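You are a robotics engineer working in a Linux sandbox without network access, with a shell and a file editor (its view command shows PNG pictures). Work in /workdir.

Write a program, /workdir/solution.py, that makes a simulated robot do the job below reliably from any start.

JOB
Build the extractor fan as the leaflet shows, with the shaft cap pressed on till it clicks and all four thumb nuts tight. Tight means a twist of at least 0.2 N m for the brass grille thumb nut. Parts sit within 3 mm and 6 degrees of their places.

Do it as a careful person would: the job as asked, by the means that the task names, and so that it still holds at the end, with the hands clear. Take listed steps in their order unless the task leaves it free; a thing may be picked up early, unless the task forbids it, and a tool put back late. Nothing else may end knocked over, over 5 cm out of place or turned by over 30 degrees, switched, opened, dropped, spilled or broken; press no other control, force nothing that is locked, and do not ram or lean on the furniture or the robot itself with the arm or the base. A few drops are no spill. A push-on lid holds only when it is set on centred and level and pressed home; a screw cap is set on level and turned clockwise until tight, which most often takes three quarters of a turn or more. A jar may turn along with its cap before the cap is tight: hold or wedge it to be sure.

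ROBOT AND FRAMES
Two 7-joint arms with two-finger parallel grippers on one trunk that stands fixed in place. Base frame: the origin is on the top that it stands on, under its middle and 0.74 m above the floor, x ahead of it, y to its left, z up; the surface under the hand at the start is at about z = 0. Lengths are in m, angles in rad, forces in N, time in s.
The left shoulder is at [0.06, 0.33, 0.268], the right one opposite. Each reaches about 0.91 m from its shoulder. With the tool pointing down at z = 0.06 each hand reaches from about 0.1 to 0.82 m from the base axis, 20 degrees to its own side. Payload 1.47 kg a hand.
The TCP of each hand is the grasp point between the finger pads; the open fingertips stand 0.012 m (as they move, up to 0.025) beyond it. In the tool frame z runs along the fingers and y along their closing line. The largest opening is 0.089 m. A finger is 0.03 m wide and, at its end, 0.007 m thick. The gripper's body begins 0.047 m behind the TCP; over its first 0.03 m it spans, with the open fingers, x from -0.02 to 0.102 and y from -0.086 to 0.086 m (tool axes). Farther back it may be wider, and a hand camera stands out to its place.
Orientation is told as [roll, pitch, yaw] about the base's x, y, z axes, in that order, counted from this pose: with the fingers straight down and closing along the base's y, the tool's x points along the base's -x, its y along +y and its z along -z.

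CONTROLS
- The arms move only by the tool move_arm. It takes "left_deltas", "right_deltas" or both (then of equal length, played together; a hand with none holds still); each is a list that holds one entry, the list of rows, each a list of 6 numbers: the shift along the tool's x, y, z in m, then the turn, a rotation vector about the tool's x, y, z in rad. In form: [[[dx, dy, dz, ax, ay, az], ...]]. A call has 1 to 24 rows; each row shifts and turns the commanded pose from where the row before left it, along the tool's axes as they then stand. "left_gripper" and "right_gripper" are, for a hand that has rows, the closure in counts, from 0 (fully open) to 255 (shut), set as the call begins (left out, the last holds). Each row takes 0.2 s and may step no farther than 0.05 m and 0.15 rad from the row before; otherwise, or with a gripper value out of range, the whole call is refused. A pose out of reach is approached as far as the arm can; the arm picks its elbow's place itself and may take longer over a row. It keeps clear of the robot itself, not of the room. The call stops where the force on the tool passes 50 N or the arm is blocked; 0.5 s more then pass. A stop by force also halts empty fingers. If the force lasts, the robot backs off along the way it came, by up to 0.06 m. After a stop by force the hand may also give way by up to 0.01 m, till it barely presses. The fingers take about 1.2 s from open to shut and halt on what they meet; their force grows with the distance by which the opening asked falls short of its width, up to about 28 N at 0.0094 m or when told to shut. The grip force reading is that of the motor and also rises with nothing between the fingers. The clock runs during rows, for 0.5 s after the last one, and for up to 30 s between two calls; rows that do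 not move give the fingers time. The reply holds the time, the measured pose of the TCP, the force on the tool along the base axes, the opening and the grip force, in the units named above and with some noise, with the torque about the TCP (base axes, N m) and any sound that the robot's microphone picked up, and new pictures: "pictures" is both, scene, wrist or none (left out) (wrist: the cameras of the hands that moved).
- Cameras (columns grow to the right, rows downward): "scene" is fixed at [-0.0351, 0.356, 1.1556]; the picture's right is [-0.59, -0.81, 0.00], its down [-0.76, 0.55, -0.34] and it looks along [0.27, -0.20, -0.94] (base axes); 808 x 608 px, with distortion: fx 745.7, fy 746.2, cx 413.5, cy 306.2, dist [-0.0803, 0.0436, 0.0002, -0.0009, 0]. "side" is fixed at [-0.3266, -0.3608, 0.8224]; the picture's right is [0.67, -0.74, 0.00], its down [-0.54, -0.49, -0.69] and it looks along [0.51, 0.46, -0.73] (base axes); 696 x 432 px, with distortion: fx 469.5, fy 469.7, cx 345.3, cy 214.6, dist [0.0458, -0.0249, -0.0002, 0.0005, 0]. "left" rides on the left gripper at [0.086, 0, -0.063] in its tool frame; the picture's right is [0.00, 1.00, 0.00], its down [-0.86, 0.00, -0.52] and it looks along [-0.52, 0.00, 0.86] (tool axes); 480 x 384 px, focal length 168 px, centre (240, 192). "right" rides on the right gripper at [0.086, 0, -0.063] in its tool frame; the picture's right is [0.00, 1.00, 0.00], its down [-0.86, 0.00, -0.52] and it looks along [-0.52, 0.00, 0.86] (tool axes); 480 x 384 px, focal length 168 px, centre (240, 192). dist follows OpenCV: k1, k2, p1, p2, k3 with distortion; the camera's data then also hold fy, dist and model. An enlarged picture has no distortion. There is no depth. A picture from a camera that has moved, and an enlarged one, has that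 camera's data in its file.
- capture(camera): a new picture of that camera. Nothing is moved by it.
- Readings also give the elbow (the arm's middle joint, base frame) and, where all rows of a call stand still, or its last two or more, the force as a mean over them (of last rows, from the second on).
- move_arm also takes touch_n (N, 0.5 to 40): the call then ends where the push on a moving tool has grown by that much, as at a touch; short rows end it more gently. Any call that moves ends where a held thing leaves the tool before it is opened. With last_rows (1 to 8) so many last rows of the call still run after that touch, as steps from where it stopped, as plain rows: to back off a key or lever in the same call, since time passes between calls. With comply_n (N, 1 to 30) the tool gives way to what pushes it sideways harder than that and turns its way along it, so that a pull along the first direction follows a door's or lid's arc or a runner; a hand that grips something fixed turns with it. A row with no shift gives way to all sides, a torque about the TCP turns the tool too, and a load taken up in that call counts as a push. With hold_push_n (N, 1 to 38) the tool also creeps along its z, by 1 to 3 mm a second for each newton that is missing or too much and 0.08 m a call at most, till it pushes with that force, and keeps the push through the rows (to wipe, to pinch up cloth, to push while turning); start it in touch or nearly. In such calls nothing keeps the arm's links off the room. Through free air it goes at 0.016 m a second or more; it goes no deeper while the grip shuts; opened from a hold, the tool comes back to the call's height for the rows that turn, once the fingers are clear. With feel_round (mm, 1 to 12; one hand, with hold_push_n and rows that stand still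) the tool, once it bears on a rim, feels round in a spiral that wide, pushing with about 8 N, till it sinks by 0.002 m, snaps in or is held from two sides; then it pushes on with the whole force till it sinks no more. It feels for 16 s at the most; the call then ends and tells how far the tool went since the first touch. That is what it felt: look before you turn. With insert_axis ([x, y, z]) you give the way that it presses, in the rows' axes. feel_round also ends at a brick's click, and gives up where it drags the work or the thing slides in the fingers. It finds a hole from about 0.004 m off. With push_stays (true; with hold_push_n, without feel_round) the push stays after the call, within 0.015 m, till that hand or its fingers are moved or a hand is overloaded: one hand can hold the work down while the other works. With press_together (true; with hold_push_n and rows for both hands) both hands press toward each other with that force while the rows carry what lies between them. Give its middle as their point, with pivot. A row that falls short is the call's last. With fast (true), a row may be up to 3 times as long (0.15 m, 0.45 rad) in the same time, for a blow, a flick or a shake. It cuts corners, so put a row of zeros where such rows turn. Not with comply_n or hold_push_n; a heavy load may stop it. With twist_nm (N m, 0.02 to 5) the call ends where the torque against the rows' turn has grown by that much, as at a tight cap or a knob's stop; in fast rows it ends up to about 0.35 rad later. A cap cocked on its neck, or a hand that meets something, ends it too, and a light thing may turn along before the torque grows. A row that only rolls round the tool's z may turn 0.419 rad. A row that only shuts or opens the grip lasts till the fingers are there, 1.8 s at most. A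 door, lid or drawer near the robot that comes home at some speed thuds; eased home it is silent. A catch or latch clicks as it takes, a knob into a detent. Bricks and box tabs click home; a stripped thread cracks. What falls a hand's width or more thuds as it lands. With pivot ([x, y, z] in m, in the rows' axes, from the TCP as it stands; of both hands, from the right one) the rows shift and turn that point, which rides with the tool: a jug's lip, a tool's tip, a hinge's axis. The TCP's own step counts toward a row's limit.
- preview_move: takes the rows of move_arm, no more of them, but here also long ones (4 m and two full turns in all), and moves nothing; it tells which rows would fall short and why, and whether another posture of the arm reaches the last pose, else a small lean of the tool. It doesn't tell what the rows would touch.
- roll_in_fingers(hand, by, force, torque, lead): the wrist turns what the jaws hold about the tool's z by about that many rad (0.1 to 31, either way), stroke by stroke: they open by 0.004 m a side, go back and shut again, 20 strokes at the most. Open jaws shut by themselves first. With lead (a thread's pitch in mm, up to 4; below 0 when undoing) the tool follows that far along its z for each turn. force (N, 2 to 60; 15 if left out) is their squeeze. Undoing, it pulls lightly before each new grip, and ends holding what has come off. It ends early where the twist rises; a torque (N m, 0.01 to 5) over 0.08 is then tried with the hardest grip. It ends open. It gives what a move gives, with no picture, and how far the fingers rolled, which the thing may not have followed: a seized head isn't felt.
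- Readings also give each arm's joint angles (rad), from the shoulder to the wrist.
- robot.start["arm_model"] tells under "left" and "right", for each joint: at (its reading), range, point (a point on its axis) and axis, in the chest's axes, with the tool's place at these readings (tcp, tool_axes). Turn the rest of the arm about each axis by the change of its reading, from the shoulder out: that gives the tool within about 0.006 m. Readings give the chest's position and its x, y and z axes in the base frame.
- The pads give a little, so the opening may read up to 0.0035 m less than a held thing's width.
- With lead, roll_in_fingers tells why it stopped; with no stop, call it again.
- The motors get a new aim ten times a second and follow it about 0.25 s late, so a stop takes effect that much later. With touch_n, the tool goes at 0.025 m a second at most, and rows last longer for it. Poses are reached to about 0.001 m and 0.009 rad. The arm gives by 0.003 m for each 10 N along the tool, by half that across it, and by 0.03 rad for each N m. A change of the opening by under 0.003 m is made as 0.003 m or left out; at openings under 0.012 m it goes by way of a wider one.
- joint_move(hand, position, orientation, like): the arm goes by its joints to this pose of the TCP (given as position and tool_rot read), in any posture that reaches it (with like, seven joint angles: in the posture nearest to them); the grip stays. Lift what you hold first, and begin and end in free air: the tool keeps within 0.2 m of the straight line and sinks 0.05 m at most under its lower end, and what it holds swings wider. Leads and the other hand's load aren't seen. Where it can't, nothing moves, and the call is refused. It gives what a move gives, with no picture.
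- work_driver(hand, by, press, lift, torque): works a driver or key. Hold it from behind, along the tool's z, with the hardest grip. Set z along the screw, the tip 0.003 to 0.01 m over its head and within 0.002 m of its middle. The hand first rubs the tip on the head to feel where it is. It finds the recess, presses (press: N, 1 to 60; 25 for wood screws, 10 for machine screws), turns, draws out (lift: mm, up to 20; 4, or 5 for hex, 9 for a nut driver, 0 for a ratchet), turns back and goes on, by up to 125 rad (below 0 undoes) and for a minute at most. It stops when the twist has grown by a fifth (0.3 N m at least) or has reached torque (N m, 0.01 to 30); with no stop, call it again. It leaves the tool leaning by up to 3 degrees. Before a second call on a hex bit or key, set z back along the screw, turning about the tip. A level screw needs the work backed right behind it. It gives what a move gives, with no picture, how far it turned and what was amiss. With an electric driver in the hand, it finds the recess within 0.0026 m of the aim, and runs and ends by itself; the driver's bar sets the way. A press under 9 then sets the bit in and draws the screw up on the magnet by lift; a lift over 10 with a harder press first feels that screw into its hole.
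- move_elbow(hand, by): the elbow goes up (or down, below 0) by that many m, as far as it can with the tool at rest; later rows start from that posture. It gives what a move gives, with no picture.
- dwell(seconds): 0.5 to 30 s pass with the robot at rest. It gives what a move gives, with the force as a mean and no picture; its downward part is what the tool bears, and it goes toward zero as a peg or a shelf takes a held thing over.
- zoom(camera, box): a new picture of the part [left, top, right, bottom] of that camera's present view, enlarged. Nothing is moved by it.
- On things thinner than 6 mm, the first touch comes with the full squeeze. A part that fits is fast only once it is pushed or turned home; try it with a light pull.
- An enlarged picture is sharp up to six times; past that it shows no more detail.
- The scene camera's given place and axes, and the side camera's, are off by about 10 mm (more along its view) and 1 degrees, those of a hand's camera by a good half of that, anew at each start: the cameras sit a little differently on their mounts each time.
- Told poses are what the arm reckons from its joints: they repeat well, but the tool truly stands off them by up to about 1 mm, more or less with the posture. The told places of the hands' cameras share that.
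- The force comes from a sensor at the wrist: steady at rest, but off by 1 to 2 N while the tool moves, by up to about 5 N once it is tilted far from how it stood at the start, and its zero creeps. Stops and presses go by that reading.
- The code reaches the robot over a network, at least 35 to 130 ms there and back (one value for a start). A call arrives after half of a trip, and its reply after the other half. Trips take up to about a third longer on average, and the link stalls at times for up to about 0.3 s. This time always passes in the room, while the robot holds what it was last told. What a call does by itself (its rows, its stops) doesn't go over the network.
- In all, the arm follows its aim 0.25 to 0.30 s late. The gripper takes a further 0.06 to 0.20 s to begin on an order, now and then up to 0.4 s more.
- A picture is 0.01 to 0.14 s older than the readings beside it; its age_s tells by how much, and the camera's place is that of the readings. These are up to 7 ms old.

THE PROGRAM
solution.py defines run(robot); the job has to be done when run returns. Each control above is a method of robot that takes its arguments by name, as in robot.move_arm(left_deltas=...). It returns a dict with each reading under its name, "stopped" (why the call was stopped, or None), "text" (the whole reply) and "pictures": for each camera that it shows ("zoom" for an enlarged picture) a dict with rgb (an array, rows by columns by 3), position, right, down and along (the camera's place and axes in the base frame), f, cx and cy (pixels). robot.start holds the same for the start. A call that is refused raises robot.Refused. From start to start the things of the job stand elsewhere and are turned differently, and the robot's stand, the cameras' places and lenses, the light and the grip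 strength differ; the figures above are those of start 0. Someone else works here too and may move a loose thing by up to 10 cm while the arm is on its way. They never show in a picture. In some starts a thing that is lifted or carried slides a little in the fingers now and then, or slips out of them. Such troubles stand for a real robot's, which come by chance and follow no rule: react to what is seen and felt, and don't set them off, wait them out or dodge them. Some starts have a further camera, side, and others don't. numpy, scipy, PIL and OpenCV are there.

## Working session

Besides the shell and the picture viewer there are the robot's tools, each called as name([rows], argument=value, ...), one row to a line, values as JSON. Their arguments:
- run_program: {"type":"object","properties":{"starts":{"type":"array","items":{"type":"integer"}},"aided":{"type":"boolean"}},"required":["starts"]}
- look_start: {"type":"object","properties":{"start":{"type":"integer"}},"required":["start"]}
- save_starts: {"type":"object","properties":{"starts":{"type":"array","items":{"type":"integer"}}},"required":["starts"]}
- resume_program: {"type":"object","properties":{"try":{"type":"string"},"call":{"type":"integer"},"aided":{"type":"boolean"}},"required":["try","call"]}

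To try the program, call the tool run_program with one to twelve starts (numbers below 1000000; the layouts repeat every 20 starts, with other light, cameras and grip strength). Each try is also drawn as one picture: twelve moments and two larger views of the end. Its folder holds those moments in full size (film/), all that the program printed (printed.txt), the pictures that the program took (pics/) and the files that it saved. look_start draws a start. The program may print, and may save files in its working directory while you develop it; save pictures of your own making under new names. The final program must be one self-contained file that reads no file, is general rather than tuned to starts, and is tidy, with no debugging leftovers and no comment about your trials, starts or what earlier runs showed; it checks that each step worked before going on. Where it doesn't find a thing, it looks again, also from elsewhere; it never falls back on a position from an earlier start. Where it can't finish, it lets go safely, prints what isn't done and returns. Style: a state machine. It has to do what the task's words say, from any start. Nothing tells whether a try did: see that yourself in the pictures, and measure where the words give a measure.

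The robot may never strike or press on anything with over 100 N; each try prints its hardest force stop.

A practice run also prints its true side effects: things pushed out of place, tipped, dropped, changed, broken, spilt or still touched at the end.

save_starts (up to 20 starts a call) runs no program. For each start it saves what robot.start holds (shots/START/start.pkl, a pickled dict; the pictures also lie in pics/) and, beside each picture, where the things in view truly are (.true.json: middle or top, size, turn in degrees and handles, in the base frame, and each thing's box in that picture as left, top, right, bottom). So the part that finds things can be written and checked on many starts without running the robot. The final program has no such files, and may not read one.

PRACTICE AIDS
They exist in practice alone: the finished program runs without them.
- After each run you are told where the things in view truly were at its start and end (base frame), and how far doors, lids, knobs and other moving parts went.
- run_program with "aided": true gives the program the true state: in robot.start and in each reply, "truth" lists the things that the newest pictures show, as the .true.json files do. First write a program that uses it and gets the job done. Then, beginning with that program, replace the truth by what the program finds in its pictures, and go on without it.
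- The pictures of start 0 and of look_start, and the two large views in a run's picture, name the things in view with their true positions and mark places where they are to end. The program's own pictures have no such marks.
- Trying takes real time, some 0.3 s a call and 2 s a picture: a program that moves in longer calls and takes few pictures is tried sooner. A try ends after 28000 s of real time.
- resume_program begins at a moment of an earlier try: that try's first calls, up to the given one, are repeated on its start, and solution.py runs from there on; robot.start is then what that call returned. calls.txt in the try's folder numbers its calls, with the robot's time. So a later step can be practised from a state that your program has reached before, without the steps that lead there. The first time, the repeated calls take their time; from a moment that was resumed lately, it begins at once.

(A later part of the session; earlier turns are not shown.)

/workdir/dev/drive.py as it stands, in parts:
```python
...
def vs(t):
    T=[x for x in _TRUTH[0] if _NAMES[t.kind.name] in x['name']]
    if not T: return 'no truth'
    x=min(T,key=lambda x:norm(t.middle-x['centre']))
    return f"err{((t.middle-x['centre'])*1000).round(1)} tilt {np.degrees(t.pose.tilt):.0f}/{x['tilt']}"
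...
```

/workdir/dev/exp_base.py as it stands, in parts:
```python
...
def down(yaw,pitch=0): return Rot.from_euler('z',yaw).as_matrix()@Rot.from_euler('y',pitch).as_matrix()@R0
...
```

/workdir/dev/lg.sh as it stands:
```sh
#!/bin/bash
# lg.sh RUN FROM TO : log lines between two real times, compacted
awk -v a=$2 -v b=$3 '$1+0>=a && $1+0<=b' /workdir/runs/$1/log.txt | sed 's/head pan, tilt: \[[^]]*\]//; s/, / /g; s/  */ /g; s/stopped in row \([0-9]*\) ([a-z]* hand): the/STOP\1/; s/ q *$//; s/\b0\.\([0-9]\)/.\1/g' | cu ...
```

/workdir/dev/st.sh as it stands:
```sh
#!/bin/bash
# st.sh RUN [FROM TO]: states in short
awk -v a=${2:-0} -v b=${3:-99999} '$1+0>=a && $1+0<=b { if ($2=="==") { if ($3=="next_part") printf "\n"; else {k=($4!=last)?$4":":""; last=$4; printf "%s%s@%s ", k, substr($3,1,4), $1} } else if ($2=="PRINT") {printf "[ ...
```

run_program(starts=[1003,1007,1010,1013,1014,1015,1018,1019,1004,1006,1008,1017])

```text
start 1003: the program ran to its end; ended at 1415 s after 976 calls; force stops 0; side effects: none; picture: runs/024_start1003/film.png
truly, at the start (base frame, m): red draft flap middle [0.455, 0.12, 0.02], turned -90.0 degrees; fan motor middle [0.512, 0.323, 0.047], turned 27.0 degrees; yellow impeller middle [0.46, -0.19, 0.022], turned -90.0 degrees; white fan grille middle [0.449, -0.372, 0.019], turned 12.0 degrees; rubber grommet middle [0.515, -0.021, 0.015], turned 113.0 degrees; cream spacer sleeve middle [0.31, 0.19, 0.045], turned -90.0 degrees; rubber grommet middle [0.137, 0.129, 0.006], turned -180.0 degrees; cream spacer sleeve middle [0.24, 0.19, 0.045], turned -90.0 degrees; rubber grommet middle [0.348, -0.165, 0.015], turned -161.0 degrees; cream spacer sleeve middle [0.31, -0.27, 0.045], turned -90.0 degrees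; rubber grommet middle [0.213, -0.211, 0.015], turned -52.0 degrees; cream spacer sleeve middle [0.24, -0.27, 0.045], turned -90.0 degrees; green shaft cap middle [0.278, -0.462, 0.008], turned -125.0 degrees; brass grille thumb nut middle [0.181, 0.309, 0.007], turned 122.0 degrees; brass grille thumb nut middle [0.228, 0.314, 0.016], turned 81.0 degrees; brass grille thumb nut middle [0.305, -0.309, 0.016], turned -141.0 degrees
truly, at the end (base frame, m): red draft flap middle [0.331, -0.04, 0.03], turned -90.0 degrees; fan motor middle [0.33, -0.041, 0.082], turned 89.0 degrees; yellow impeller middle [0.33, -0.041, 0.1], turned -74.0 degrees; white fan grille middle [0.33, -0.04, 0.143], turned -1.0 degrees; rubber grommet middle [0.273, -0.097, 0.051], turned 113.0 degrees; cream spacer sleeve middle [0.273, -0.098, 0.097], turned -80.0 degrees; rubber grommet middle [0.274, 0.018, 0.051], turned -180.0 degrees; cream spacer sleeve middle [0.388, -0.099, 0.097], turned -73.0 degrees; rubber grommet middle [0.39, 0.017, 0.051], turned -124.0 degrees; cream spacer sleeve middle [0.389, 0.017, 0.097], turned -90.0 degrees; rubber grommet middle [0.388, -0.098, 0.051], turned -3.0 degrees; cream spacer sleeve middle [0.273, 0.018, 0.097], turned -90.0 degrees; green shaft cap middle [0.33, -0.041, 0.121], turned -124.0 degrees; brass grille thumb nut middle [0.272, -0.098, 0.145], turned 106.0 degrees; brass grille thumb nut middle [0.273, 0.018, 0.145], turned 73.0 degrees; brass grille thumb nut middle [0.389, 0.017, 0.145], turned 166.0 degrees
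[407] GRIP: the motor does not show between the fingers
[1415] The fan is built.
real 3673 sim 1414.7

start 1007: the program ran to its end; ended at 1304 s after 919 calls; force stops 0; side effects: none; picture: runs/024_start1007/film.png
truly, at the start (base frame, m): red draft flap middle [0.455, 0.12, 0.02], turned -90.0 degrees; fan motor middle [0.466, 0.324, 0.047], turned -113.0 degrees; yellow impeller middle [0.46, -0.19, 0.022], turned -90.0 degrees; white fan grille middle [0.519, -0.37, 0.019], turned 117.0 degrees; rubber grommet middle [0.475, 0.033, 0.015], turned 169.0 degrees; cream spacer sleeve middle [0.31, 0.19, 0.045], turned -90.0 degrees; rubber grommet middle [0.121, 0.153, 0.006], turned 86.0 degrees; cream spacer sleeve middle [0.24, 0.19, 0.045], turned -90.0 degrees; rubber grommet middle [0.346, -0.259, 0.015], turned -33.0 degrees; cream spacer sleeve middle [0.31, -0.27, 0.045], turned -90.0 degrees; rubber grommet middle [0.219, 0.073, 0.015], turned -35.0 degrees; cream spacer sleeve middle [0.24, -0.27, 0.045], turned -90.0 degrees; green shaft cap middle [0.305, -0.356, 0.017], turned -177.0 degrees; brass grille thumb nut middle [0.096, 0.215, 0.007], turned -56.0 degrees; brass grille thumb nut middle [0.282, 0.349, 0.016], turned -47.0 degrees; brass grille thumb nut middle [0.309, -0.461, 0.007], turned -65.0 degrees
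truly, at the end (base frame, m): red draft flap middle [0.33, -0.04, 0.03], turned -90.0 degrees; fan motor middle [0.331, -0.04, 0.082], turned -90.0 degrees; yellow impeller middle [0.331, -0.04, 0.1], turned -88.0 degrees; white fan grille middle [0.33, -0.04, 0.143], turned 90.0 degrees; rubber grommet middle [0.389, 0.017, 0.051], turned 168.0 degrees; cream spacer sleeve middle [0.273, -0.098, 0.097], turned -88.0 degrees; rubber grommet middle [0.389, -0.098, 0.051], turned 67.0 degrees; cream spacer sleeve middle [0.388, -0.098, 0.097], turned -90.0 degrees; rubber grommet middle [0.273, 0.018, 0.051], turned -22.0 degrees; cream spacer sleeve middle [0.389, 0.017, 0.097], turned -91.0 degrees; rubber grommet middle [0.273, -0.098, 0.051], turned -114.0 degrees; cream spacer sleeve middle [0.273, 0.018, 0.097], turned -109.0 degrees; green shaft cap middle [0.331, -0.04, 0.121], turned -178.0 degrees; brass grille thumb nut middle [0.273, 0.017, 0.145], turned -86.0 degrees; brass grille thumb nut middle [0.273, -0.099, 0.145], turned -58.0 degrees; brass grille thumb nut middle [0.389, 0.017, 0.145], turned -88.0 degrees
[431] FIT: the impeller does not show between the fingers
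[441] CHECK: the impeller is not in its place
[677] FIT: the grille has left the fingers
[1304] The fan is built.
real 3679 sim 1304.0

start 1010: the program ran to its end; ended at 1237 s after 924 calls; force stops 0; side effects: none; picture: runs/024_start1010/film.png
truly, at the start (base frame, m): red draft flap middle [0.434, 0.265, 0.02], turned -128.0 degrees; fan motor middle [0.473, 0.441, 0.047], turned 114.0 degrees; yellow impeller middle [0.46, -0.09, 0.022], turned -90.0 degrees; white fan grille middle [0.468, -0.301, 0.019], turned -60.0 degrees; rubber grommet middle [0.335, 0.207, 0.015], turned -177.0 degrees; cream spacer sleeve middle [0.31, 0.29, 0.045], turned -90.0 degrees; rubber grommet middle [0.278, -0.13, 0.015], turned -134.0 degrees; cream spacer sleeve middle [0.24, 0.29, 0.045], turned -90.0 degrees; rubber grommet middle [0.347, -0.077, 0.015], turned -57.0 degrees; cream spacer sleeve middle [0.31, -0.17, 0.045], turned -90.0 degrees; rubber grommet middle [0.213, -0.08, 0.015], turned -123.0 degrees; cream spacer sleeve middle [0.24, -0.17, 0.045], turned -90.0 degrees; green shaft cap middle [0.322, -0.305, 0.017], turned 23.0 degrees; brass grille thumb nut middle [0.227, 0.441, 0.016], turned -140.0 degrees; brass grille thumb nut middle [0.266, 0.336, 0.016], turned 140.0 degrees; brass grille thumb nut middle [0.31, -0.218, 0.016], turned 119.0 degrees
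truly, at the end (base frame, m): red draft flap middle [0.331, 0.059, 0.03], turned -90.0 degrees; fan motor middle [0.331, 0.058, 0.082], turned 90.0 degrees; yellow impeller middle [0.331, 0.058, 0.1], turned -90.0 degrees; white fan grille middle [0.331, 0.059, 0.143], turned -90.0 degrees; rubber grommet middle [0.39, 0.117, 0.051], turned -174.0 degrees; cream spacer sleeve middle [0.273, 0.117, 0.097], turned -93.0 degrees; rubber grommet middle [0.39, 0.001, 0.051], turned -146.0 degrees; cream spacer sleeve middle [0.389, 0.001, 0.097], turned -94.0 degrees; rubber grommet middle [0.274, 0.001, 0.051], turned -70.0 degrees; cream spacer sleeve middle [0.39, 0.117, 0.097], turned -92.0 degrees; rubber grommet middle [0.274, 0.117, 0.051], turned -117.0 degrees; cream spacer sleeve middle [0.273, 0.001, 0.097], turned -94.0 degrees; green shaft cap middle [0.331, 0.058, 0.121], turned 21.0 degrees; brass grille thumb nut middle [0.273, 0.117, 0.145], turned -159.0 degrees; brass grille thumb nut middle [0.273, 0.001, 0.145], turned 123.0 degrees; brass grille thumb nut middle [0.389, 0.117, 0.145], turned 5.0 degrees
[1081] GRIP: the left hand was stopped: the pose is out of its reach
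[1095] GRIP: the left hand was stopped: the pose is out of its reach
[1237] The fan is built.
real 3587 sim 1237.2

start 1013: the program ran to its end; ended at 2694 s after 1845 calls; force stops 0; side effects: none; picture: runs/024_start1013/film.png
truly, at the start (base frame, m): red draft flap middle [0.405, 0.17, 0.02], turned -90.0 degrees; fan motor middle [0.439, 0.336, 0.047], turned 102.0 degrees; yellow impeller middle [0.41, -0.14, 0.022], turned -90.0 degrees; white fan grille middle [0.38, -0.29, 0.019], turned -90.0 degrees; rubber grommet middle [0.286, 0.209, 0.015], turned -25.0 degrees; cream spacer sleeve middle [0.26, 0.24, 0.045], turned -90.0 degrees; rubber grommet middle [0.196, 0.178, 0.015], turned 11.0 degrees; cream spacer sleeve middle [0.19, 0.24, 0.045], turned -90.0 degrees; rubber grommet middle [0.425, -0.057, 0.015], turned -145.0 degrees; cream spacer sleeve middle [0.26, -0.22, 0.045], turned -90.0 degrees; rubber grommet middle [0.251, -0.19, 0.015], turned -10.0 degrees; cream spacer sleeve middle [0.19, -0.22, 0.045], turned -90.0 degrees; green shaft cap middle [0.251, -0.335, 0.017], turned -2.0 degrees; brass grille thumb nut middle [0.205, 0.371, 0.016], turned -11.0 degrees; brass grille thumb nut middle [0.224, 0.298, 0.016], turned 35.0 degrees; brass grille thumb nut middle [0.23, -0.299, 0.016], turned -5.0 degrees
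truly, at the end (base frame, m): red draft flap middle [0.369, -0.023, 0.053], turned -138.0 degrees; fan motor middle [0.372, -0.04, 0.098], turned 40.0 degrees; yellow impeller middle [0.373, -0.047, 0.114], turned -119.0 degrees; white fan grille middle [0.376, -0.065, 0.153], turned -140.0 degrees; rubber grommet middle [0.289, -0.026, 0.075], turned -81.0 degrees; cream spacer sleeve middle [0.291, -0.045, 0.117], turned -148.0 degrees; rubber grommet middle [0.374, 0.046, 0.101], turned -40.0 degrees; cream spacer sleeve middle [0.377, 0.028, 0.143], turned -122.0 degrees; rubber grommet middle [0.452, -0.031, 0.062], turned 163.0 degrees; cream spacer sleeve middle [0.455, -0.049, 0.104], turned -151.0 degrees; rubber grommet middle [0.366, -0.104, 0.036], turned -65.0 degrees; cream spacer sleeve middle [0.368, -0.122, 0.078], turned -129.0 degrees; green shaft cap middle [0.375, -0.056, 0.133], turned -45.0 degrees; brass grille thumb nut middle [0.38, 0.01, 0.187], turned -74.0 degrees; brass grille thumb nut middle [0.294, -0.064, 0.161], turned -36.0 degrees; brass grille thumb nut middle [0.458, -0.068, 0.148], turned -76.0 degrees
[434] FIT: the left arm was stopped on its way: stopped (left hand): the held thing left the tool; the commanded pos
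[715] CHECK: the sleeve is not in its place
[783] FIT: the left arm was stopped on its way: stopped (left hand): the held thing left the tool; the commanded pos
[1129] CHECK: the sleeve sits askew
[1146] GRIP: the sleeve does not show between the fingers
[1255] CHECK: the sleeve sits askew
[1359] CHECK: the sleeve sits askew
[1444] CHECK: the sleeve sits askew
[1502] CHECK: the sleeve sits askew
[2157] CHECK: the nut sits askew
[2171] FIT: the nut has slid in the fingers
[2174] SET_DOWN: the right arm was stopped on its way: stopped (right hand): the held thing left the tool; the comman
[2330] FIT: the right arm was stopped on its way: stopped (left hand): the held thing left the tool; the commanded po
[2371] FIT: the left arm was stopped on its way: stopped (left hand): the held thing left the tool; the commanded pos
[2396] FIT: the nut has slid in the fingers
[2416] GRIP: the nut does not show between the fingers
[2464] GRIP: the nut does not show between the fingers
[2551] FIT: the right arm was stopped on its way: stopped (right hand): the held thing left the tool; the commanded p
[2602] FIT: the nut does not show between the fingers
[2640] FIT: the right arm was stopped on its way: stopped (right hand): the held thing left the tool; the commanded p
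[2684] FIT: the nut has slid in the fingers
[2694] Not fitted: nut x1
real 8718 sim 2694.0

start 1014: the program ran to its end; ended at 1392 s after 906 calls; force stops 0; side effects: none; picture: runs/024_start1014/film.png
truly, at the start (base frame, m): red draft flap middle [0.455, 0.27, 0.02], turned -90.0 degrees; fan motor middle [0.455, 0.452, 0.047], turned 162.0 degrees; yellow impeller middle [0.46, -0.04, 0.022], turned -90.0 degrees; white fan grille middle [0.436, -0.237, 0.019], turned 25.0 degrees; rubber grommet middle [0.321, 0.288, 0.015], turned -134.0 degrees; cream spacer sleeve middle [0.31, 0.34, 0.045], turned -90.0 degrees; rubber grommet middle [0.288, 0.253, 0.015], turned 118.0 degrees; cream spacer sleeve middle [0.24, 0.34, 0.045], turned -90.0 degrees; rubber grommet middle [0.322, -0.066, 0.015], turned -27.0 degrees; cream spacer sleeve middle [0.31, -0.12, 0.045], turned -90.0 degrees; rubber grommet middle [0.213, -0.013, 0.015], turned 42.0 degrees; cream spacer sleeve middle [0.24, -0.12, 0.045], turned -90.0 degrees; green shaft cap middle [0.31, -0.353, 0.008], turned -102.0 degrees; brass grille thumb nut middle [0.202, 0.394, 0.016], turned -63.0 degrees; brass grille thumb nut middle [0.196, 0.326, 0.016], turned -3.0 degrees; brass grille thumb nut middle [0.278, -0.236, 0.016], turned 180.0 degrees
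truly, at the end (base frame, m): red draft flap middle [0.331, 0.109, 0.03], turned -91.0 degrees; fan motor middle [0.331, 0.11, 0.082], turned 179.0 degrees; yellow impeller middle [0.331, 0.109, 0.1], turned -82.0 degrees; white fan grille middle [0.331, 0.11, 0.143], turned -1.0 degrees; rubber grommet middle [0.388, 0.05, 0.051], turned -104.0 degrees; cream spacer sleeve middle [0.274, 0.168, 0.097], turned -95.0 degrees; rubber grommet middle [0.272, 0.051, 0.051], turned 115.0 degrees; cream spacer sleeve middle [0.388, 0.051, 0.097], turned -95.0 degrees; rubber grommet middle [0.274, 0.168, 0.051], turned -46.0 degrees; cream spacer sleeve middle [0.389, 0.167, 0.097], turned -147.0 degrees; rubber grommet middle [0.39, 0.166, 0.051], turned 86.0 degrees; cream spacer sleeve middle [0.272, 0.052, 0.097], turned -94.0 degrees; green shaft cap middle [0.331, 0.11, 0.121], turned -104.0 degrees; brass grille thumb nut middle [0.273, 0.168, 0.145], turned -130.0 degrees; brass grille thumb nut middle [0.272, 0.052, 0.145], turned -176.0 degrees; brass grille thumb nut middle [0.389, 0.167, 0.145], turned 164.0 degrees
[1392] The fan is built.
real 3895 sim 1391.9

start 1015: the program ran to its end; ended at 1247 s after 860 calls; force stops 0; side effects: none; picture: runs/024_start1015/film.png
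truly, at the start (base frame, m): red draft flap middle [0.455, 0.22, 0.02], turned -90.0 degrees; fan motor middle [0.465, 0.393, 0.047], turned 18.0 degrees; yellow impeller middle [0.46, -0.09, 0.022], turned -90.0 degrees; white fan grille middle [0.444, -0.284, 0.019], turned -116.0 degrees; rubber grommet middle [0.492, 0.06, 0.015], turned 153.0 degrees; cream spacer sleeve middle [0.31, 0.29, 0.045], turned -90.0 degrees; rubber grommet middle [0.181, 0.214, 0.006], turned -36.0 degrees; cream spacer sleeve middle [0.24, 0.29, 0.045], turned -90.0 degrees; rubber grommet middle [0.506, -0.012, 0.015], turned 14.0 degrees; cream spacer sleeve middle [0.31, -0.17, 0.045], turned -90.0 degrees; rubber grommet middle [0.18, -0.149, 0.006], turned -102.0 degrees; cream spacer sleeve middle [0.24, -0.17, 0.045], turned -90.0 degrees; green shaft cap middle [0.306, -0.322, 0.017], turned -144.0 degrees; brass grille thumb nut middle [0.285, 0.422, 0.016], turned -137.0 degrees; brass grille thumb nut middle [0.22, -0.382, 0.007], turned 100.0 degrees; brass grille thumb nut middle [0.215, -0.241, 0.016], turned 100.0 degrees
truly, at the end (base frame, m): red draft flap middle [0.331, 0.059, 0.03], turned -91.0 degrees; fan motor middle [0.331, 0.061, 0.082], turned -1.0 degrees; yellow impeller middle [0.331, 0.06, 0.1], turned -91.0 degrees; white fan grille middle [0.33, 0.061, 0.143], turned -91.0 degrees; rubber grommet middle [0.389, 0.117, 0.051], turned 165.0 degrees; cream spacer sleeve middle [0.273, 0.119, 0.097], turned -93.0 degrees; rubber grommet middle [0.388, 0.001, 0.051], turned -35.0 degrees; cream spacer sleeve middle [0.387, 0.002, 0.097], turned -93.0 degrees; rubber grommet middle [0.272, 0.003, 0.051], turned 13.0 degrees; cream spacer sleeve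 middle [0.389, 0.118, 0.097], turned -86.0 degrees; rubber grommet middle [0.274, 0.118, 0.051], turned -111.0 degrees; cream spacer sleeve middle [0.272, 0.003, 0.097], turned -89.0 degrees; green shaft cap middle [0.331, 0.061, 0.121], turned -145.0 degrees; brass grille thumb nut middle [0.389, 0.117, 0.145], turned -149.0 degrees; brass grille thumb nut middle [0.273, 0.119, 0.145], turned 25.0 degrees; brass grille thumb nut middle [0.388, 0.001, 0.145], turned 84.0 degrees
[1247] The fan is built.
real 3468 sim 1247.0

start 1018: the program ran to its end; ended at 1372 s after 955 calls; force stops 0; side effects: none; picture: runs/024_start1018/film.png
truly, at the start (base frame, m): red draft flap middle [0.455, 0.27, 0.02], turned -90.0 degrees; fan motor middle [0.502, 0.475, 0.047], turned -63.0 degrees; yellow impeller middle [0.46, -0.04, 0.022], turned -90.0 degrees; white fan grille middle [0.47, -0.242, 0.019], turned -78.0 degrees; rubber grommet middle [0.348, 0.266, 0.015], turned 159.0 degrees; cream spacer sleeve middle [0.31, 0.34, 0.045], turned -90.0 degrees; rubber grommet middle [0.295, -0.031, 0.015], turned -153.0 degrees; cream spacer sleeve middle [0.24, 0.34, 0.045], turned -90.0 degrees; rubber grommet middle [0.481, 0.175, 0.015], turned -50.0 degrees; cream spacer sleeve middle [0.31, -0.12, 0.045], turned -90.0 degrees; rubber grommet middle [0.245, -0.089, 0.015], turned 167.0 degrees; cream spacer sleeve middle [0.24, -0.12, 0.045], turned -90.0 degrees; green shaft cap middle [0.327, -0.292, 0.008], turned 131.0 degrees; brass grille thumb nut middle [0.315, 0.499, 0.016], turned 170.0 degrees; brass grille thumb nut middle [0.204, 0.408, 0.016], turned -94.0 degrees; brass grille thumb nut middle [0.31, -0.2, 0.016], turned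 -90.0 degrees
truly, at the end (base frame, m): red draft flap middle [0.331, 0.109, 0.03], turned -89.0 degrees; fan motor middle [0.33, 0.109, 0.082], turned -90.0 degrees; yellow impeller middle [0.33, 0.108, 0.1], turned -82.0 degrees; white fan grille middle [0.331, 0.109, 0.143], turned -91.0 degrees; rubber grommet middle [0.389, 0.166, 0.051], turned 158.0 degrees; cream spacer sleeve middle [0.273, 0.168, 0.097], turned -94.0 degrees; rubber grommet middle [0.273, 0.167, 0.051], turned -115.0 degrees; cream spacer sleeve middle [0.388, 0.051, 0.097], turned -92.0 degrees; rubber grommet middle [0.273, 0.051, 0.051], turned -43.0 degrees; cream spacer sleeve middle [0.388, 0.166, 0.097], turned -31.0 degrees; rubber grommet middle [0.389, 0.05, 0.051], turned 156.0 degrees; cream spacer sleeve middle [0.272, 0.051, 0.097], turned -93.0 degrees; green shaft cap middle [0.33, 0.109, 0.121], turned 130.0 degrees; brass grille thumb nut middle [0.272, 0.051, 0.145], turned 153.0 degrees; brass grille thumb nut middle [0.273, 0.167, 0.145], turned -85.0 degrees; brass grille thumb nut middle [0.389, 0.167, 0.145], turned -49.0 degrees
[1372] The fan is built.
real 3946 sim 1371.8

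start 1019: the program ran to its end; ended at 1235 s after 893 calls; force stops 0; side effects: none; picture: runs/024_start1019/film.png
truly, at the start (base frame, m): red draft flap middle [0.455, 0.22, 0.02], turned -90.0 degrees; fan motor middle [0.431, 0.39, 0.047], turned 56.0 degrees; yellow impeller middle [0.46, -0.09, 0.022], turned -90.0 degrees; white fan grille middle [0.434, -0.289, 0.019], turned -175.0 degrees; rubber grommet middle [0.339, 0.246, 0.015], turned -85.0 degrees; cream spacer sleeve middle [0.31, 0.29, 0.045], turned -90.0 degrees; rubber grommet middle [0.137, 0.19, 0.006], turned 170.0 degrees; cream spacer sleeve middle [0.24, 0.29, 0.045], turned -90.0 degrees; rubber grommet middle [0.485, -0.01, 0.015], turned -100.0 degrees; cream spacer sleeve middle [0.31, -0.17, 0.045], turned -90.0 degrees; rubber grommet middle [0.116, -0.059, 0.006], turned -25.0 degrees; cream spacer sleeve middle [0.24, -0.17, 0.045], turned -90.0 degrees; green shaft cap middle [0.311, -0.32, 0.017], turned -30.0 degrees; brass grille thumb nut middle [0.237, 0.327, 0.016], turned -45.0 degrees; brass grille thumb nut middle [0.198, 0.396, 0.016], turned -177.0 degrees; brass grille thumb nut middle [0.282, -0.253, 0.016], turned 79.0 degrees
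truly, at the end (base frame, m): red draft flap middle [0.331, 0.06, 0.03], turned -91.0 degrees; fan motor middle [0.331, 0.06, 0.082], turned 90.0 degrees; yellow impeller middle [0.331, 0.06, 0.1], turned -82.0 degrees; white fan grille middle [0.33, 0.06, 0.143], turned 180.0 degrees; rubber grommet middle [0.272, 0.002, 0.051], turned -104.0 degrees; cream spacer sleeve middle [0.272, 0.118, 0.097], turned -94.0 degrees; rubber grommet middle [0.388, 0.001, 0.051], turned -170.0 degrees; cream spacer sleeve middle [0.387, 0.001, 0.097], turned -113.0 degrees; rubber grommet middle [0.388, 0.117, 0.051], turned -107.0 degrees; cream spacer sleeve middle [0.388, 0.118, 0.097], turned -86.0 degrees; rubber grommet middle [0.273, 0.118, 0.051], turned -22.0 degrees; cream spacer sleeve middle [0.272, 0.002, 0.097], turned -88.0 degrees; green shaft cap middle [0.331, 0.06, 0.121], turned -31.0 degrees; brass grille thumb nut middle [0.272, 0.002, 0.145], turned -56.0 degrees; brass grille thumb nut middle [0.388, 0.001, 0.145], turned 149.0 degrees; brass grille thumb nut middle [0.388, 0.117, 0.145], turned 62.0 degrees
[1235] The fan is built.
real 3602 sim 1234.8

start 1004: the program ran to its end; ended at 1420 s after 940 calls; force stops 0; side effects: none; picture: runs/024_start1004/film.png
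truly, at the start (base frame, m): red draft flap middle [0.455, 0.22, 0.02], turned -90.0 degrees; fan motor middle [0.477, 0.437, 0.047], turned -35.0 degrees; yellow impeller middle [0.46, -0.09, 0.022], turned -90.0 degrees; white fan grille middle [0.474, -0.243, 0.019], turned -93.0 degrees; rubber grommet middle [0.379, 0.22, 0.015], turned -11.0 degrees; cream spacer sleeve middle [0.31, 0.29, 0.045], turned -90.0 degrees; rubber grommet middle [0.09, 0.171, 0.006], turned -76.0 degrees; cream spacer sleeve middle [0.24, 0.29, 0.045], turned -90.0 degrees; rubber grommet middle [0.376, -0.125, 0.015], turned -157.0 degrees; cream spacer sleeve middle [0.31, -0.17, 0.045], turned -90.0 degrees; rubber grommet middle [0.141, -0.138, 0.006], turned -122.0 degrees; cream spacer sleeve middle [0.24, -0.17, 0.045], turned -90.0 degrees; green shaft cap middle [0.284, -0.373, 0.009], turned 5.0 degrees; brass grille thumb nut middle [0.31, 0.328, 0.016], turned -74.0 degrees; brass grille thumb nut middle [0.215, 0.399, 0.016], turned 96.0 degrees; brass grille thumb nut middle [0.268, -0.39, 0.007], turned -122.0 degrees
truly, at the end (base frame, m): red draft flap middle [0.33, 0.06, 0.03], turned -90.0 degrees; fan motor middle [0.33, 0.059, 0.082], turned 0.0 degrees; yellow impeller middle [0.33, 0.059, 0.1], turned -92.0 degrees; white fan grille middle [0.33, 0.061, 0.143], turned -90.0 degrees; rubber grommet middle [0.389, 0.117, 0.051], turned -19.0 degrees; cream spacer sleeve middle [0.272, 0.118, 0.097], turned -96.0 degrees; rubber grommet middle [0.387, 0.002, 0.051], turned -59.0 degrees; cream spacer sleeve middle [0.388, 0.001, 0.097], turned -96.0 degrees; rubber grommet middle [0.272, 0.002, 0.051], turned -159.0 degrees; cream spacer sleeve middle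 [0.389, 0.118, 0.097], turned -93.0 degrees; rubber grommet middle [0.272, 0.118, 0.051], turned -111.0 degrees; cream spacer sleeve middle [0.271, 0.003, 0.097], turned -94.0 degrees; green shaft cap middle [0.33, 0.059, 0.121], turned 89.0 degrees; brass grille thumb nut middle [0.272, 0.119, 0.145], turned -105.0 degrees; brass grille thumb nut middle [0.387, 0.002, 0.145], turned 0.0 degrees; brass grille thumb nut middle [0.271, 0.003, 0.145], turned -147.0 degrees
[348] GRIP: the motor does not show between the fingers
[1420] The fan is built.
real 4111 sim 1420.1

start 1006: the program ran to its end; ended at 1557 s after 884 calls; force stops 0; side effects: none; picture: runs/024_start1006/film.png
truly, at the start (base frame, m): red draft flap middle [0.405, 0.27, 0.02], turned -90.0 degrees; fan motor middle [0.447, 0.445, 0.047], turned -121.0 degrees; yellow impeller middle [0.41, -0.04, 0.022], turned -90.0 degrees; white fan grille middle [0.431, -0.192, 0.019], turned 89.0 degrees; rubber grommet middle [0.312, 0.287, 0.015], turned 163.0 degrees; cream spacer sleeve middle [0.26, 0.34, 0.045], turned -90.0 degrees; rubber grommet middle [0.048, 0.229, 0.006], turned -38.0 degrees; cream spacer sleeve middle [0.19, 0.34, 0.045], turned -90.0 degrees; rubber grommet middle [0.33, -0.092, 0.015], turned 93.0 degrees; cream spacer sleeve middle [0.26, -0.12, 0.045], turned -90.0 degrees; rubber grommet middle [0.146, -0.033, 0.015], turned -14.0 degrees; cream spacer sleeve middle [0.19, -0.12, 0.045], turned -90.0 degrees; green shaft cap middle [0.266, -0.321, 0.009], turned -1.0 degrees; brass grille thumb nut middle [0.229, 0.458, 0.016], turned -118.0 degrees; brass grille thumb nut middle [0.18, 0.481, 0.016], turned 21.0 degrees; brass grille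 thumb nut middle [0.26, -0.2, 0.016], turned -90.0 degrees
truly, at the end (base frame, m): red draft flap middle [0.28, 0.109, 0.03], turned -88.0 degrees; fan motor middle [0.279, 0.11, 0.082], turned -91.0 degrees; yellow impeller middle [0.279, 0.11, 0.1], turned -82.0 degrees; white fan grille middle [0.279, 0.11, 0.143], turned 89.0 degrees; rubber grommet middle [0.338, 0.167, 0.051], turned 167.0 degrees; cream spacer sleeve middle [0.221, 0.053, 0.097], turned -94.0 degrees; cream spacer sleeve middle [0.337, 0.051, 0.097], turned -88.0 degrees; rubber grommet middle [0.222, 0.168, 0.051], turned 73.0 degrees; cream spacer sleeve middle [0.338, 0.167, 0.097], turned -93.0 degrees; rubber grommet middle [0.222, 0.052, 0.051], turned -33.0 degrees; cream spacer sleeve middle [0.222, 0.169, 0.097], turned -93.0 degrees; green shaft cap middle [0.279, 0.11, 0.121], turned -71.0 degrees; brass grille thumb nut middle [0.221, 0.052, 0.145], turned -146.0 degrees; brass grille thumb nut middle [0.222, 0.168, 0.145], turned 2.0 degrees; brass grille thumb nut middle [0.338, 0.168, 0.145], turned -109.0 degrees; brass grille thumb nut middle [0.074, -0.2, 0.007], turned -28.0 degrees
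[1235] SET_DOWN: there is no way to put the nut down
[1266] SET_DOWN: there is no way to put the nut down
[1266] SET_DOWN: there is no way to put the nut down
[1266] SET_DOWN: there is no way to put the nut down
[1266] SET_DOWN: there is no way to put the nut down
[1266] SET_DOWN: there is no way to put the nut down
[1266] SET_DOWN: there is no way to put the nut down
[1266] SET_DOWN: there is no way to put the nut down
[1266] SET_DOWN: there is no way to put the nut down
[1266] SET_DOWN: there is no way to put the nut down
[1266] SET_DOWN: there is no way to put the nut down
[1557] Not fitted: nut x1
real 3996 sim 1557.2

start 1008: the program ran to its end; ended at 1939 s after 1283 calls; force stops 0; side effects: none; picture: runs/024_start1008/film.png
truly, at the start (base frame, m): red draft flap middle [0.405, 0.27, 0.02], turned -90.0 degrees; fan motor middle [0.421, 0.461, 0.047], turned -25.0 degrees; yellow impeller middle [0.41, -0.04, 0.022], turned -90.0 degrees; white fan grille middle [0.456, -0.22, 0.019], turned 142.0 degrees; rubber grommet middle [0.448, 0.088, 0.015], turned -144.0 degrees; cream spacer sleeve middle [0.26, 0.34, 0.045], turned -90.0 degrees; rubber grommet middle [0.11, 0.215, 0.006], turned 54.0 degrees; cream spacer sleeve middle [0.19, 0.34, 0.045], turned -90.0 degrees; rubber grommet middle [0.338, -0.047, 0.015], turned -87.0 degrees; cream spacer sleeve middle [0.26, -0.12, 0.045], turned -90.0 degrees; rubber grommet middle [0.136, 0.252, 0.009], turned -95.0 degrees; cream spacer sleeve middle [0.19, -0.12, 0.045], turned -90.0 degrees; green shaft cap middle [0.267, -0.317, 0.008], turned 11.0 degrees; brass grille thumb nut middle [0.179, 0.477, 0.016], turned -97.0 degrees; brass grille thumb nut middle [0.229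, -0.155, 0.016], turned 85.0 degrees; brass grille thumb nut middle [0.131, -0.165, 0.007], turned 173.0 degrees
truly, at the end (base frame, m): red draft flap middle [0.28, 0.109, 0.03], turned -90.0 degrees; fan motor middle [0.281, 0.111, 0.082], turned 0.0 degrees; yellow impeller middle [0.281, 0.111, 0.1], turned -90.0 degrees; white fan grille middle [0.28, 0.111, 0.143], turned 180.0 degrees; rubber grommet middle [0.338, 0.168, 0.051], turned -150.0 degrees; cream spacer sleeve middle [0.222, 0.168, 0.097], turned -94.0 degrees; rubber grommet middle [0.223, 0.168, 0.051], turned -1.0 degrees; cream spacer sleeve middle [0.338, 0.053, 0.097], turned -97.0 degrees; rubber grommet middle [0.222, 0.052, 0.051], turned -85.0 degrees; cream spacer sleeve middle [0.338, 0.168, 0.097], turned -92.0 degrees; rubber grommet middle [0.338, 0.052, 0.051], turned 0.0 degrees; cream spacer sleeve middle [0.222, 0.053, 0.097], turned -86.0 degrees; green shaft cap middle [0.281, 0.111, 0.121], turned 14.0 degrees; brass grille thumb nut middle [0.222, 0.052, 0.145], turned -111.0 degrees; brass grille thumb nut middle [0.338, 0.052, 0.145], turned 66.0 degrees; brass grille thumb nut middle [0.338, 0.168, 0.145], turned 62.0 degrees
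[443] DRAG: the right hand was stopped: the pose is out of its reach
[1939] The fan is built.
real 5287 sim 1939.0

start 1017: the program ran to its end; ended at 1319 s after 964 calls; force stops 0; side effects: none; picture: runs/024_start1017/film.png
truly, at the start (base frame, m): red draft flap middle [0.405, 0.32, 0.02], turned -90.0 degrees; fan motor middle [0.378, 0.569, 0.043], turned 155.0 degrees; yellow impeller middle [0.41, 0.01, 0.022], turned -90.0 degrees; white fan grille middle [0.424, -0.145, 0.019], turned 175.0 degrees; rubber grommet middle [0.429, 0.095, 0.015], turned 159.0 degrees; cream spacer sleeve middle [0.26, 0.39, 0.045], turned -90.0 degrees; rubber grommet middle [0.167, 0.315, 0.015], turned -20.0 degrees; cream spacer sleeve middle [0.19, 0.39, 0.045], turned -90.0 degrees; rubber grommet middle [0.301, 0.341, 0.015], turned -166.0 degrees; cream spacer sleeve middle [0.26, -0.07, 0.045], turned -90.0 degrees; rubber grommet middle [0.097, 0.016, 0.006], turned 138.0 degrees; cream spacer sleeve middle [0.19, -0.07, 0.045], turned -90.0 degrees; green shaft cap middle [0.238, -0.131, 0.017], turned 2.0 degrees; brass grille thumb nut middle [0.198, 0.534, 0.016], turned -153.0 degrees; brass grille thumb nut middle [0.147, 0.407, 0.016], turned -12.0 degrees; brass grille thumb nut middle [0.24, -0.284, 0.007], turned 66.0 degrees
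truly, at the end (base frame, m): red draft flap middle [0.281, 0.16, 0.03], turned -91.0 degrees; fan motor middle [0.28, 0.159, 0.082], turned 179.0 degrees; yellow impeller middle [0.28, 0.159, 0.1], turned -91.0 degrees; white fan grille middle [0.28, 0.16, 0.143], turned 178.0 degrees; rubber grommet middle [0.339, 0.216, 0.051], turned 156.0 degrees; cream spacer sleeve middle [0.223, 0.219, 0.097], turned -88.0 degrees; rubber grommet middle [0.337, 0.1, 0.051], turned 6.0 degrees; cream spacer sleeve middle [0.337, 0.101, 0.097], turned -89.0 degrees; rubber grommet middle [0.221, 0.103, 0.051], turned -149.0 degrees; cream spacer sleeve middle [0.339, 0.216, 0.097], turned -89.0 degrees; rubber grommet middle [0.224, 0.219, 0.051], turned 170.0 degrees; cream spacer sleeve middle [0.221, 0.103, 0.097], turned -83.0 degrees; green shaft cap middle [0.28, 0.159, 0.121], turned 0.0 degrees; brass grille thumb nut middle [0.339, 0.217, 0.145], turned -175.0 degrees; brass grille thumb nut middle [0.337, 0.101, 0.145], turned -56.0 degrees; brass grille thumb nut middle [0.224, 0.219, 0.145], turned 15.0 degrees
[1120] SCREW: row 2 steps farther than a row can; nothing moved
[1319] The fan is built.
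real 3934 sim 1319.0
```

```bash
cd /workdir && cp solution.py /tmp/solution_024.py
dev/st.sh 024_start1013 0 99999 6000 | cut -c1-700
```

```text
None:set_@0 
flap:find@456 appr@460 grip@476 fit@487 chec@528 
grommet:find@530 appr@534 grip@545 fit@555 chec@609 
find@610 appr@612 grip@621 fit@631 chec@684 
find@685 appr@697 grip@703 fit@714 chec@826 
find@827 appr@831 grip@842 fit@853 chec@921 
motor:find@922 appr@926 grip@932 fit@950 chec@984 
impeller:find@985 appr@988 grip@992 fit@1007 [FIT: the left arm was stopped on its way: stopped ] reco@1010 find@1016 appr@1027 grip@1029 fit@1043 chec@1252 pres@1254 chec@1424 
cap:find@1426 appr@1433 grip@1439 fit@1454 chec@1555 pres@1557 chec@1618 
sleeve:find@1619 appr@1622 grip@1628 fit@1643 chec@1733 
find@1734 appr@1738 grip@1742 fit@1757 chec@1795 
find@1796 appr@1802 grip@1805 fit@1821 chec@1944 [CHECK: the sleeve is not in its place] reco@1984 find@1991 appr@2070 grip@2076 fit@2100 [FIT: the left arm was stopped on its way: stopped ] reco@2111 find@2120 appr@2145 find@2148 appr@2215 grip@2217 set_@2227 find@2252 appr@2291 grip@2293 fit@2313 chec@2439 
find@2440 appr@2604 appr@2608 grip@2610 set_@2637 find@2669 appr@2674 grip@2675 fit@2685 chec@2943 [CHECK: the sleeve sits askew] find@2943 appr@2951 grip@2954 [GRIP: the sleeve does not show between the fingers] reco@2971 find@2974 appr@3003 grip@3045 fit@3084 chec@3293 [CHECK: the sleeve sits askew] find@3294 appr@3306 appr@3321 grip@3326 fit@3352 chec@3824 [CHECK: the sleeve sits askew] find@3825 appr@3843 grip@3851 fit@3876 chec@4268 [CHECK: the sleeve sits askew] find@4269 appr@4306 grip@4312 fit@4335 chec@4454 [CHECK: the sleeve sits askew] find@4455 appr@4507 grip@4512 fit@4532 chec@4663 
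grille:find@4664 appr@4667 grip@4668 fit@4682 chec@4794 
nut:find@4795 appr@4804 grip@4806 fit@4822 chec@4937 scre@4938 chec@5669 
find@5675 appr@5698 grip@5700 fit@5716 chec@5789 scre@5790 chec@6208 
find@6209 appr@6220 grip@6224 fit@6239 chec@6313 scre@6314 chec@7637 
find@7646 appr@7658 grip@7662 fit@7679 chec@7707 [CHECK: the nut sits askew] find@7708 appr@7710 grip@7712 fit@7739 [FIT: the nut has slid in the fingers] reco@7759 set_@7760 [SET_DOWN: the right arm was stopped on its way: st] reco@7776 find@7779 appr@8019 grip@8023 fit@8046 [FIT: the right arm was stopped on its way: stopped] reco@8048 find@8051 appr@8094 grip@8097 fit@8117 [FIT: the left arm was stopped on its way: stopped ] reco@8129 find@8132 appr@8136 appr@8145 grip@8148 fit@8170 [FIT: the nut has slid in the fingers] reco@8176 find@8178 appr@8185 grip@8188 [GRIP: the nut does not show between the fingers] reco@8207 find@8212 appr@8266 grip@8271 [GRIP: the nut does not show between the
```

View /workdir/runs/024_start1013/film.png

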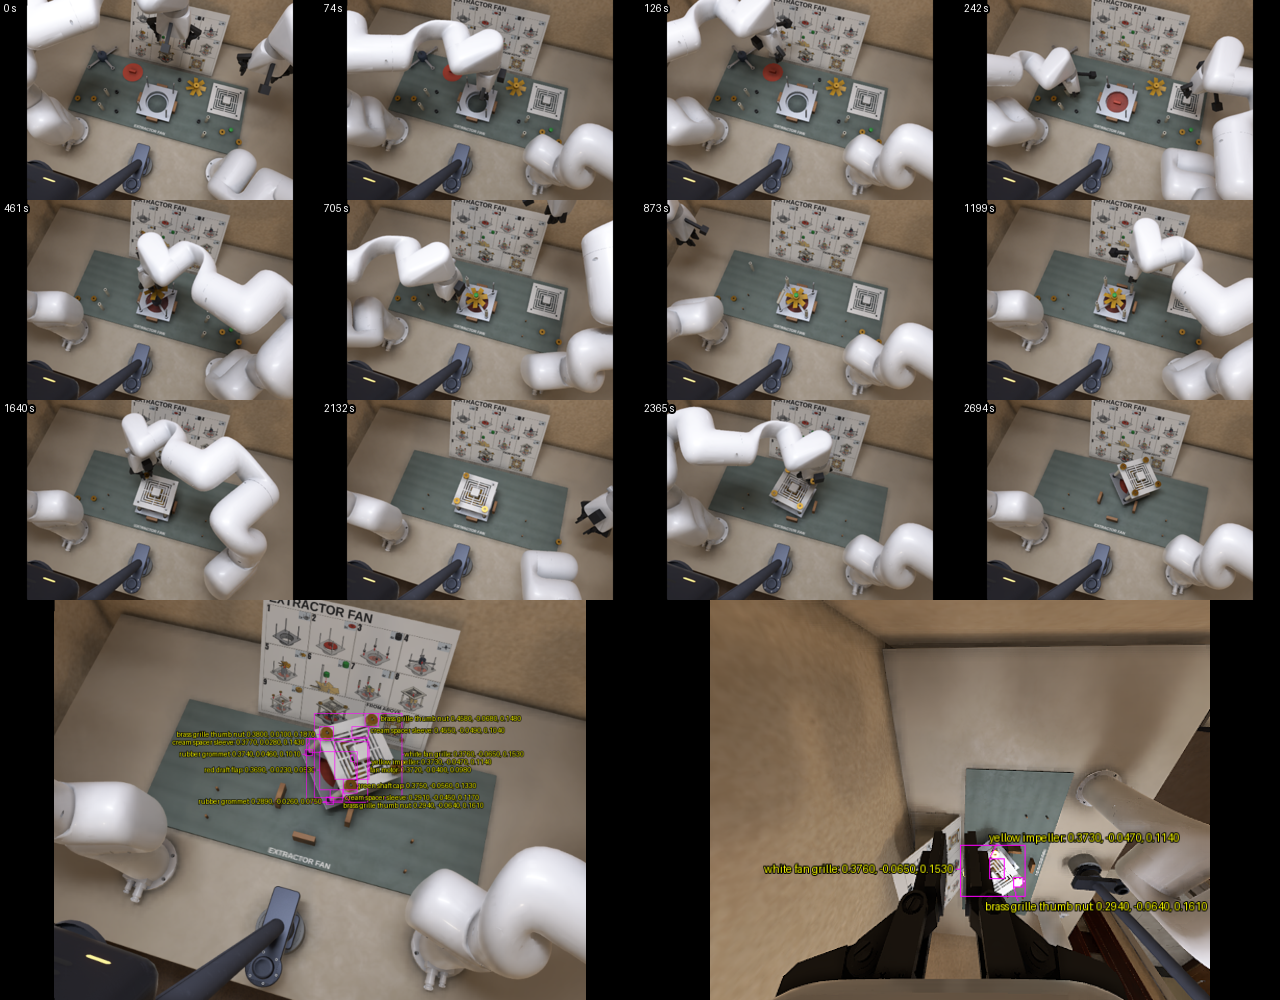

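```bash
cd /workdir && dev/lg.sh 024_start1013 1796 1990 190 | grep -v "recognise\|fit_held\| touch " | sed 's/force on the tool changed.*/touch/; s/ no truth//' | head -70
```

```text
 1796 fit see_on_fan sleeve[ .224 -.0478 .062 ] t0.00 y0.01 s0.84 moved [.8 .4 1.1]
 1796 fit fit_from thing[.2807 .0107 .0087] t0.00 y0.02 s0.89 moved [ .3 -0. -.3] 
 1796 fit fit_from thing[.2807 .0107 .0087] t0.00 y0.02 s0.89 moved [ .5 .3 -.3] 
 1796 see_on_fan left (sleeve[ .2233 -.0482 .0609] t0.00 y0.01) -> sleeve[ .224 -.0478 .062 ] t0.00 y0.01
 1796 == next_part sleeve t=663.2 call=580
 1796 == find sleeve t=663.2 call=580
 1800 #581 666.9 jo r [.4583 -.1862 .4778] [.087 -.005 -1.117] F [-.6 .2 -.1] T .02 w .0252 q [.3 -.1 .0 1.5 .0 1.7 -1.7]
 1802 #582 669.3 jo l [.1904 -.2199 .181] [.002 -.002 -1.829] F [-.6 .2 -.3] T -.03 w .0252 q [1.3 .4 .0 1.7 -.0 1.1 2.7]
 1802 pick left sleeve[ .1897 -.2209 .009 ] t0.00 y-.00 pitch .0 pinch [ 0. 0. 13.9] True
 1802 == approach sleeve t=669.3 call=582
 1805 refit left sleeve[ .1897 -.2209 .009 ] t0.00 y-.00 -> sleeve[ .1905 -.2197 .009 ] t0.00 y-.00
 1805 pick left sleeve[ .1905 -.2197 .009 ] t0.00 y-.00 pitch .0 pinch [ 0. 0. 13.9] True
 1805 == grip sleeve t=669.3 call=585
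 1806 #586 671.6 mo l [.1904 -.22 .1813] [-.003 .005 -1.838] F [-.7 .2 -.3] T -.03 w .0252
 1809 #587 676.1 mo l [.1907 -.2211 .1055] [.0 .0 -1.829] F [-.9 .3 .0] T -.02 w .0252
 1810 fit grip sleeve[ .1907 -.2195 .0095] t0.00 y-.00 s0.90 moved [.3 .2 .5]
 1811 #589 677.8 mo l [.1899 -.2191 .0813] [.0 .0 -1.829] F [-.6 .8 -.3] T -.02 w .0252
 1816 #590 679.2 mo l [.1899 -.2191 .0813] [.0 .0 -1.838] F [-.5 .5 .1] T -.03 w .0126
 1820 #591 680.8 mo l [.1907 -.2185 .2529] [-.002 .002 -1.838] F [-.8 .3 -.4] T -.03 w .0126
 1821 in hand True [-.9 .9 -.2] [-.4 -1.3 -.1]
 1821 == fit sleeve t=680.8 call=592
 1824 #593 682.8 jo l [.209 .019 .2525] [-.007 .026 -1.819] F [-.7 .3 -.5] T -.03 w .0118 q [1.2 -.4 -.0 2.4 -.0 1.2 2.5]
 1825 in hand True [-3.3 -.2 4.3] [ .5 5.2 -.9]
 1826 fit fit_from thing[.2804 .0101 .0088] t0.00 y0.02 s0.93 moved [-.3 -.6 -.2] 
 1826 fit fit_from thing[.2804 .0101 .0088] t0.00 y0.02 s0.93 moved [ .1 -.3 -.2] 
 1828 #596 684.8 mo l [.2226 .0768 .2553] [.0 -.066 -1.819] F [-1.0 .0 -.3] T -.02 w .0118
 1828 in hand True [ .3 .1 -.1] [ .1 0. -.1]
 1828 fit fit_from thing[.2806 .0101 .0086] t0.00 y0.02 s0.91 moved [ .2 -0. -.4] 
 1828 fit fit_from thing[.2806 .0101 .0086] t0.00 y0.02 s0.91 moved [ .3 -.4 -.4] 
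 1831 #598 686.7 mo l [.2236 .0759 .2356] [.002 -.07 -1.819] F [-.6 .3 -.2] T -.01 w .0118
 1832 #599 687.7 mo l [.2224 .0756 .2299] [.002 -.07 -1.819] F [-.7 .2 -.4] T -.01 w .0118
 1833 #600 688.5 mo l [.2233 .0761 .2269] [.009 -.065 -1.82] F [-1.1 .2 -.3] T -.01 w .0118
 1838 #601 689.8 mo l [.2233 .0763 .2219] [.009 -.066 -1.82] F [-.9 .4 .4] T -.01 w .0118 q STOP2 touch
 1845 #602 691.0 mo l [.2233 .0763 .2219] [.009 -.066 -1.82] F [-.9 .4 .2] T -.01 w .0118
 1852 #603 692.2 mo l [.2235 .0762 .2219] [.009 -.066 -1.82] F [-1.7 1.8 4.0] T -.02 w .0118
 1860 #604 693.4 mo l [.2233 .0762 .2218] [.012 -.066 -1.82] F [-.5 1.9 6.9] T -.01 w .0118
 1868 #605 694.6 mo l [.2236 .0763 .2218] [.01 -.07 -1.821] F [-1.5 .9 6.6] T -.02 w .0118
 1876 #606 695.8 mo l [.2234 .0762 .2218] [.012 -.068 -1.82] F [-.5 2.3 8.4] T -.02 w .0118
 1884 #607 697.0 mo l [.2238 .0761 .2218] [.008 -.07 -1.82] F [-2.2 2.3 10.4] T -.04 w .0118
 1891 #608 698.2 mo l [.2237 .076 .2219] [.009 -.066 -1.821] F [-.9 .0 .1] T -.02 w .0118
 1891 push left .2181 10 -> .2218
 1892 in hand True [-.3 -.3 .1] [ .1 -.2 -.2]
 1898 #610 699.3 mo l [.2237 .0759 .2219] [.009 -.066 -1.821] F [-.7 .3 .7] T -.03 w .0118 q STOP2 touch
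 1905 #611 700.5 mo l [.2237 .0759 .2219] [.009 -.066 -1.821] F [-.8 .1 .2] T -.02 w .0118
 1913 #612 701.8 mo l [.2238 .0758 .2219] [.007 -.065 -1.821] F [-1.3 1.7 3.9] T -.03 w .0118
 1920 #613 703.0 mo l [.2238 .0761 .2218] [.009 -.07 -1.82] F [-1.3 .5 4.9] T -.03 w .0118
 1928 #614 704.2 mo l [.2242 .0753 .222] [.005 -.066 -1.82] F [-2.5 3.9 9.6] T -.05 w .0118
 1936 #615 705.4 mo l [.2241 .0753 .2221] [.007 -.067 -1.82] F [-1.3 .1 .1] T -.02 w .0118
 1936 push left .2139 10 -> .2220
 1944 #616 706.6 mo l [.224 .0753 .222] [.007 -.067 -1.82] F [-.7 .3 -.3] T -.02 w .0252
 1944 == check sleeve t=706.6 call=616
 1944 fit see_on_fan sleeve[.2191 .067 .0611] t0.05 y0.03 s0.28 moved [-.7 -.6 .4]
 1944 see_on_fan left (sleeve[.2216 .0671 .0606] t0.00 y0.03) -> None
 1978 #618 713.1 jo l [.222 .067 .2266] [-.004 .0 -.52] F [-.7 .3 -.2] T -.03 w .0252 q [1.0 -.6 -.0 2.6 -.0 1.1 -2.6]
 1978 fit see_on_fan sleeve[.2209 .0637 .0607] t0.04 y0.03 s0.41 moved [-.4 -2. 0. ]
 1978 see_on_fan left (sleeve[.2216 .0671 .0606] t0.00 y0.03) -> None
 1983 #620 715.3 jo l [.2218 .0669 .2264] [.0 .0 .525] F [-.6 .3 -.1] T -.03 w .0252 q [1.0 -.6 .0 2.6 .0 1.1 -1.6]
 1984 fit see_on_fan sleeve[.2242 .0643 .0602] t0.04 y0.04 s0.42 moved [ 1.4 -2.2 -.5]
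 1984 see_on_fan left (sleeve[.2216 .0671 .0606] t0.00 y0.03) -> None
 1984 !! Setback('the sleeve is not in its place')
 1984 PRINT CHECK: the sleeve is not in its place
 1984 == recover sleeve t=715.3 call=621
```

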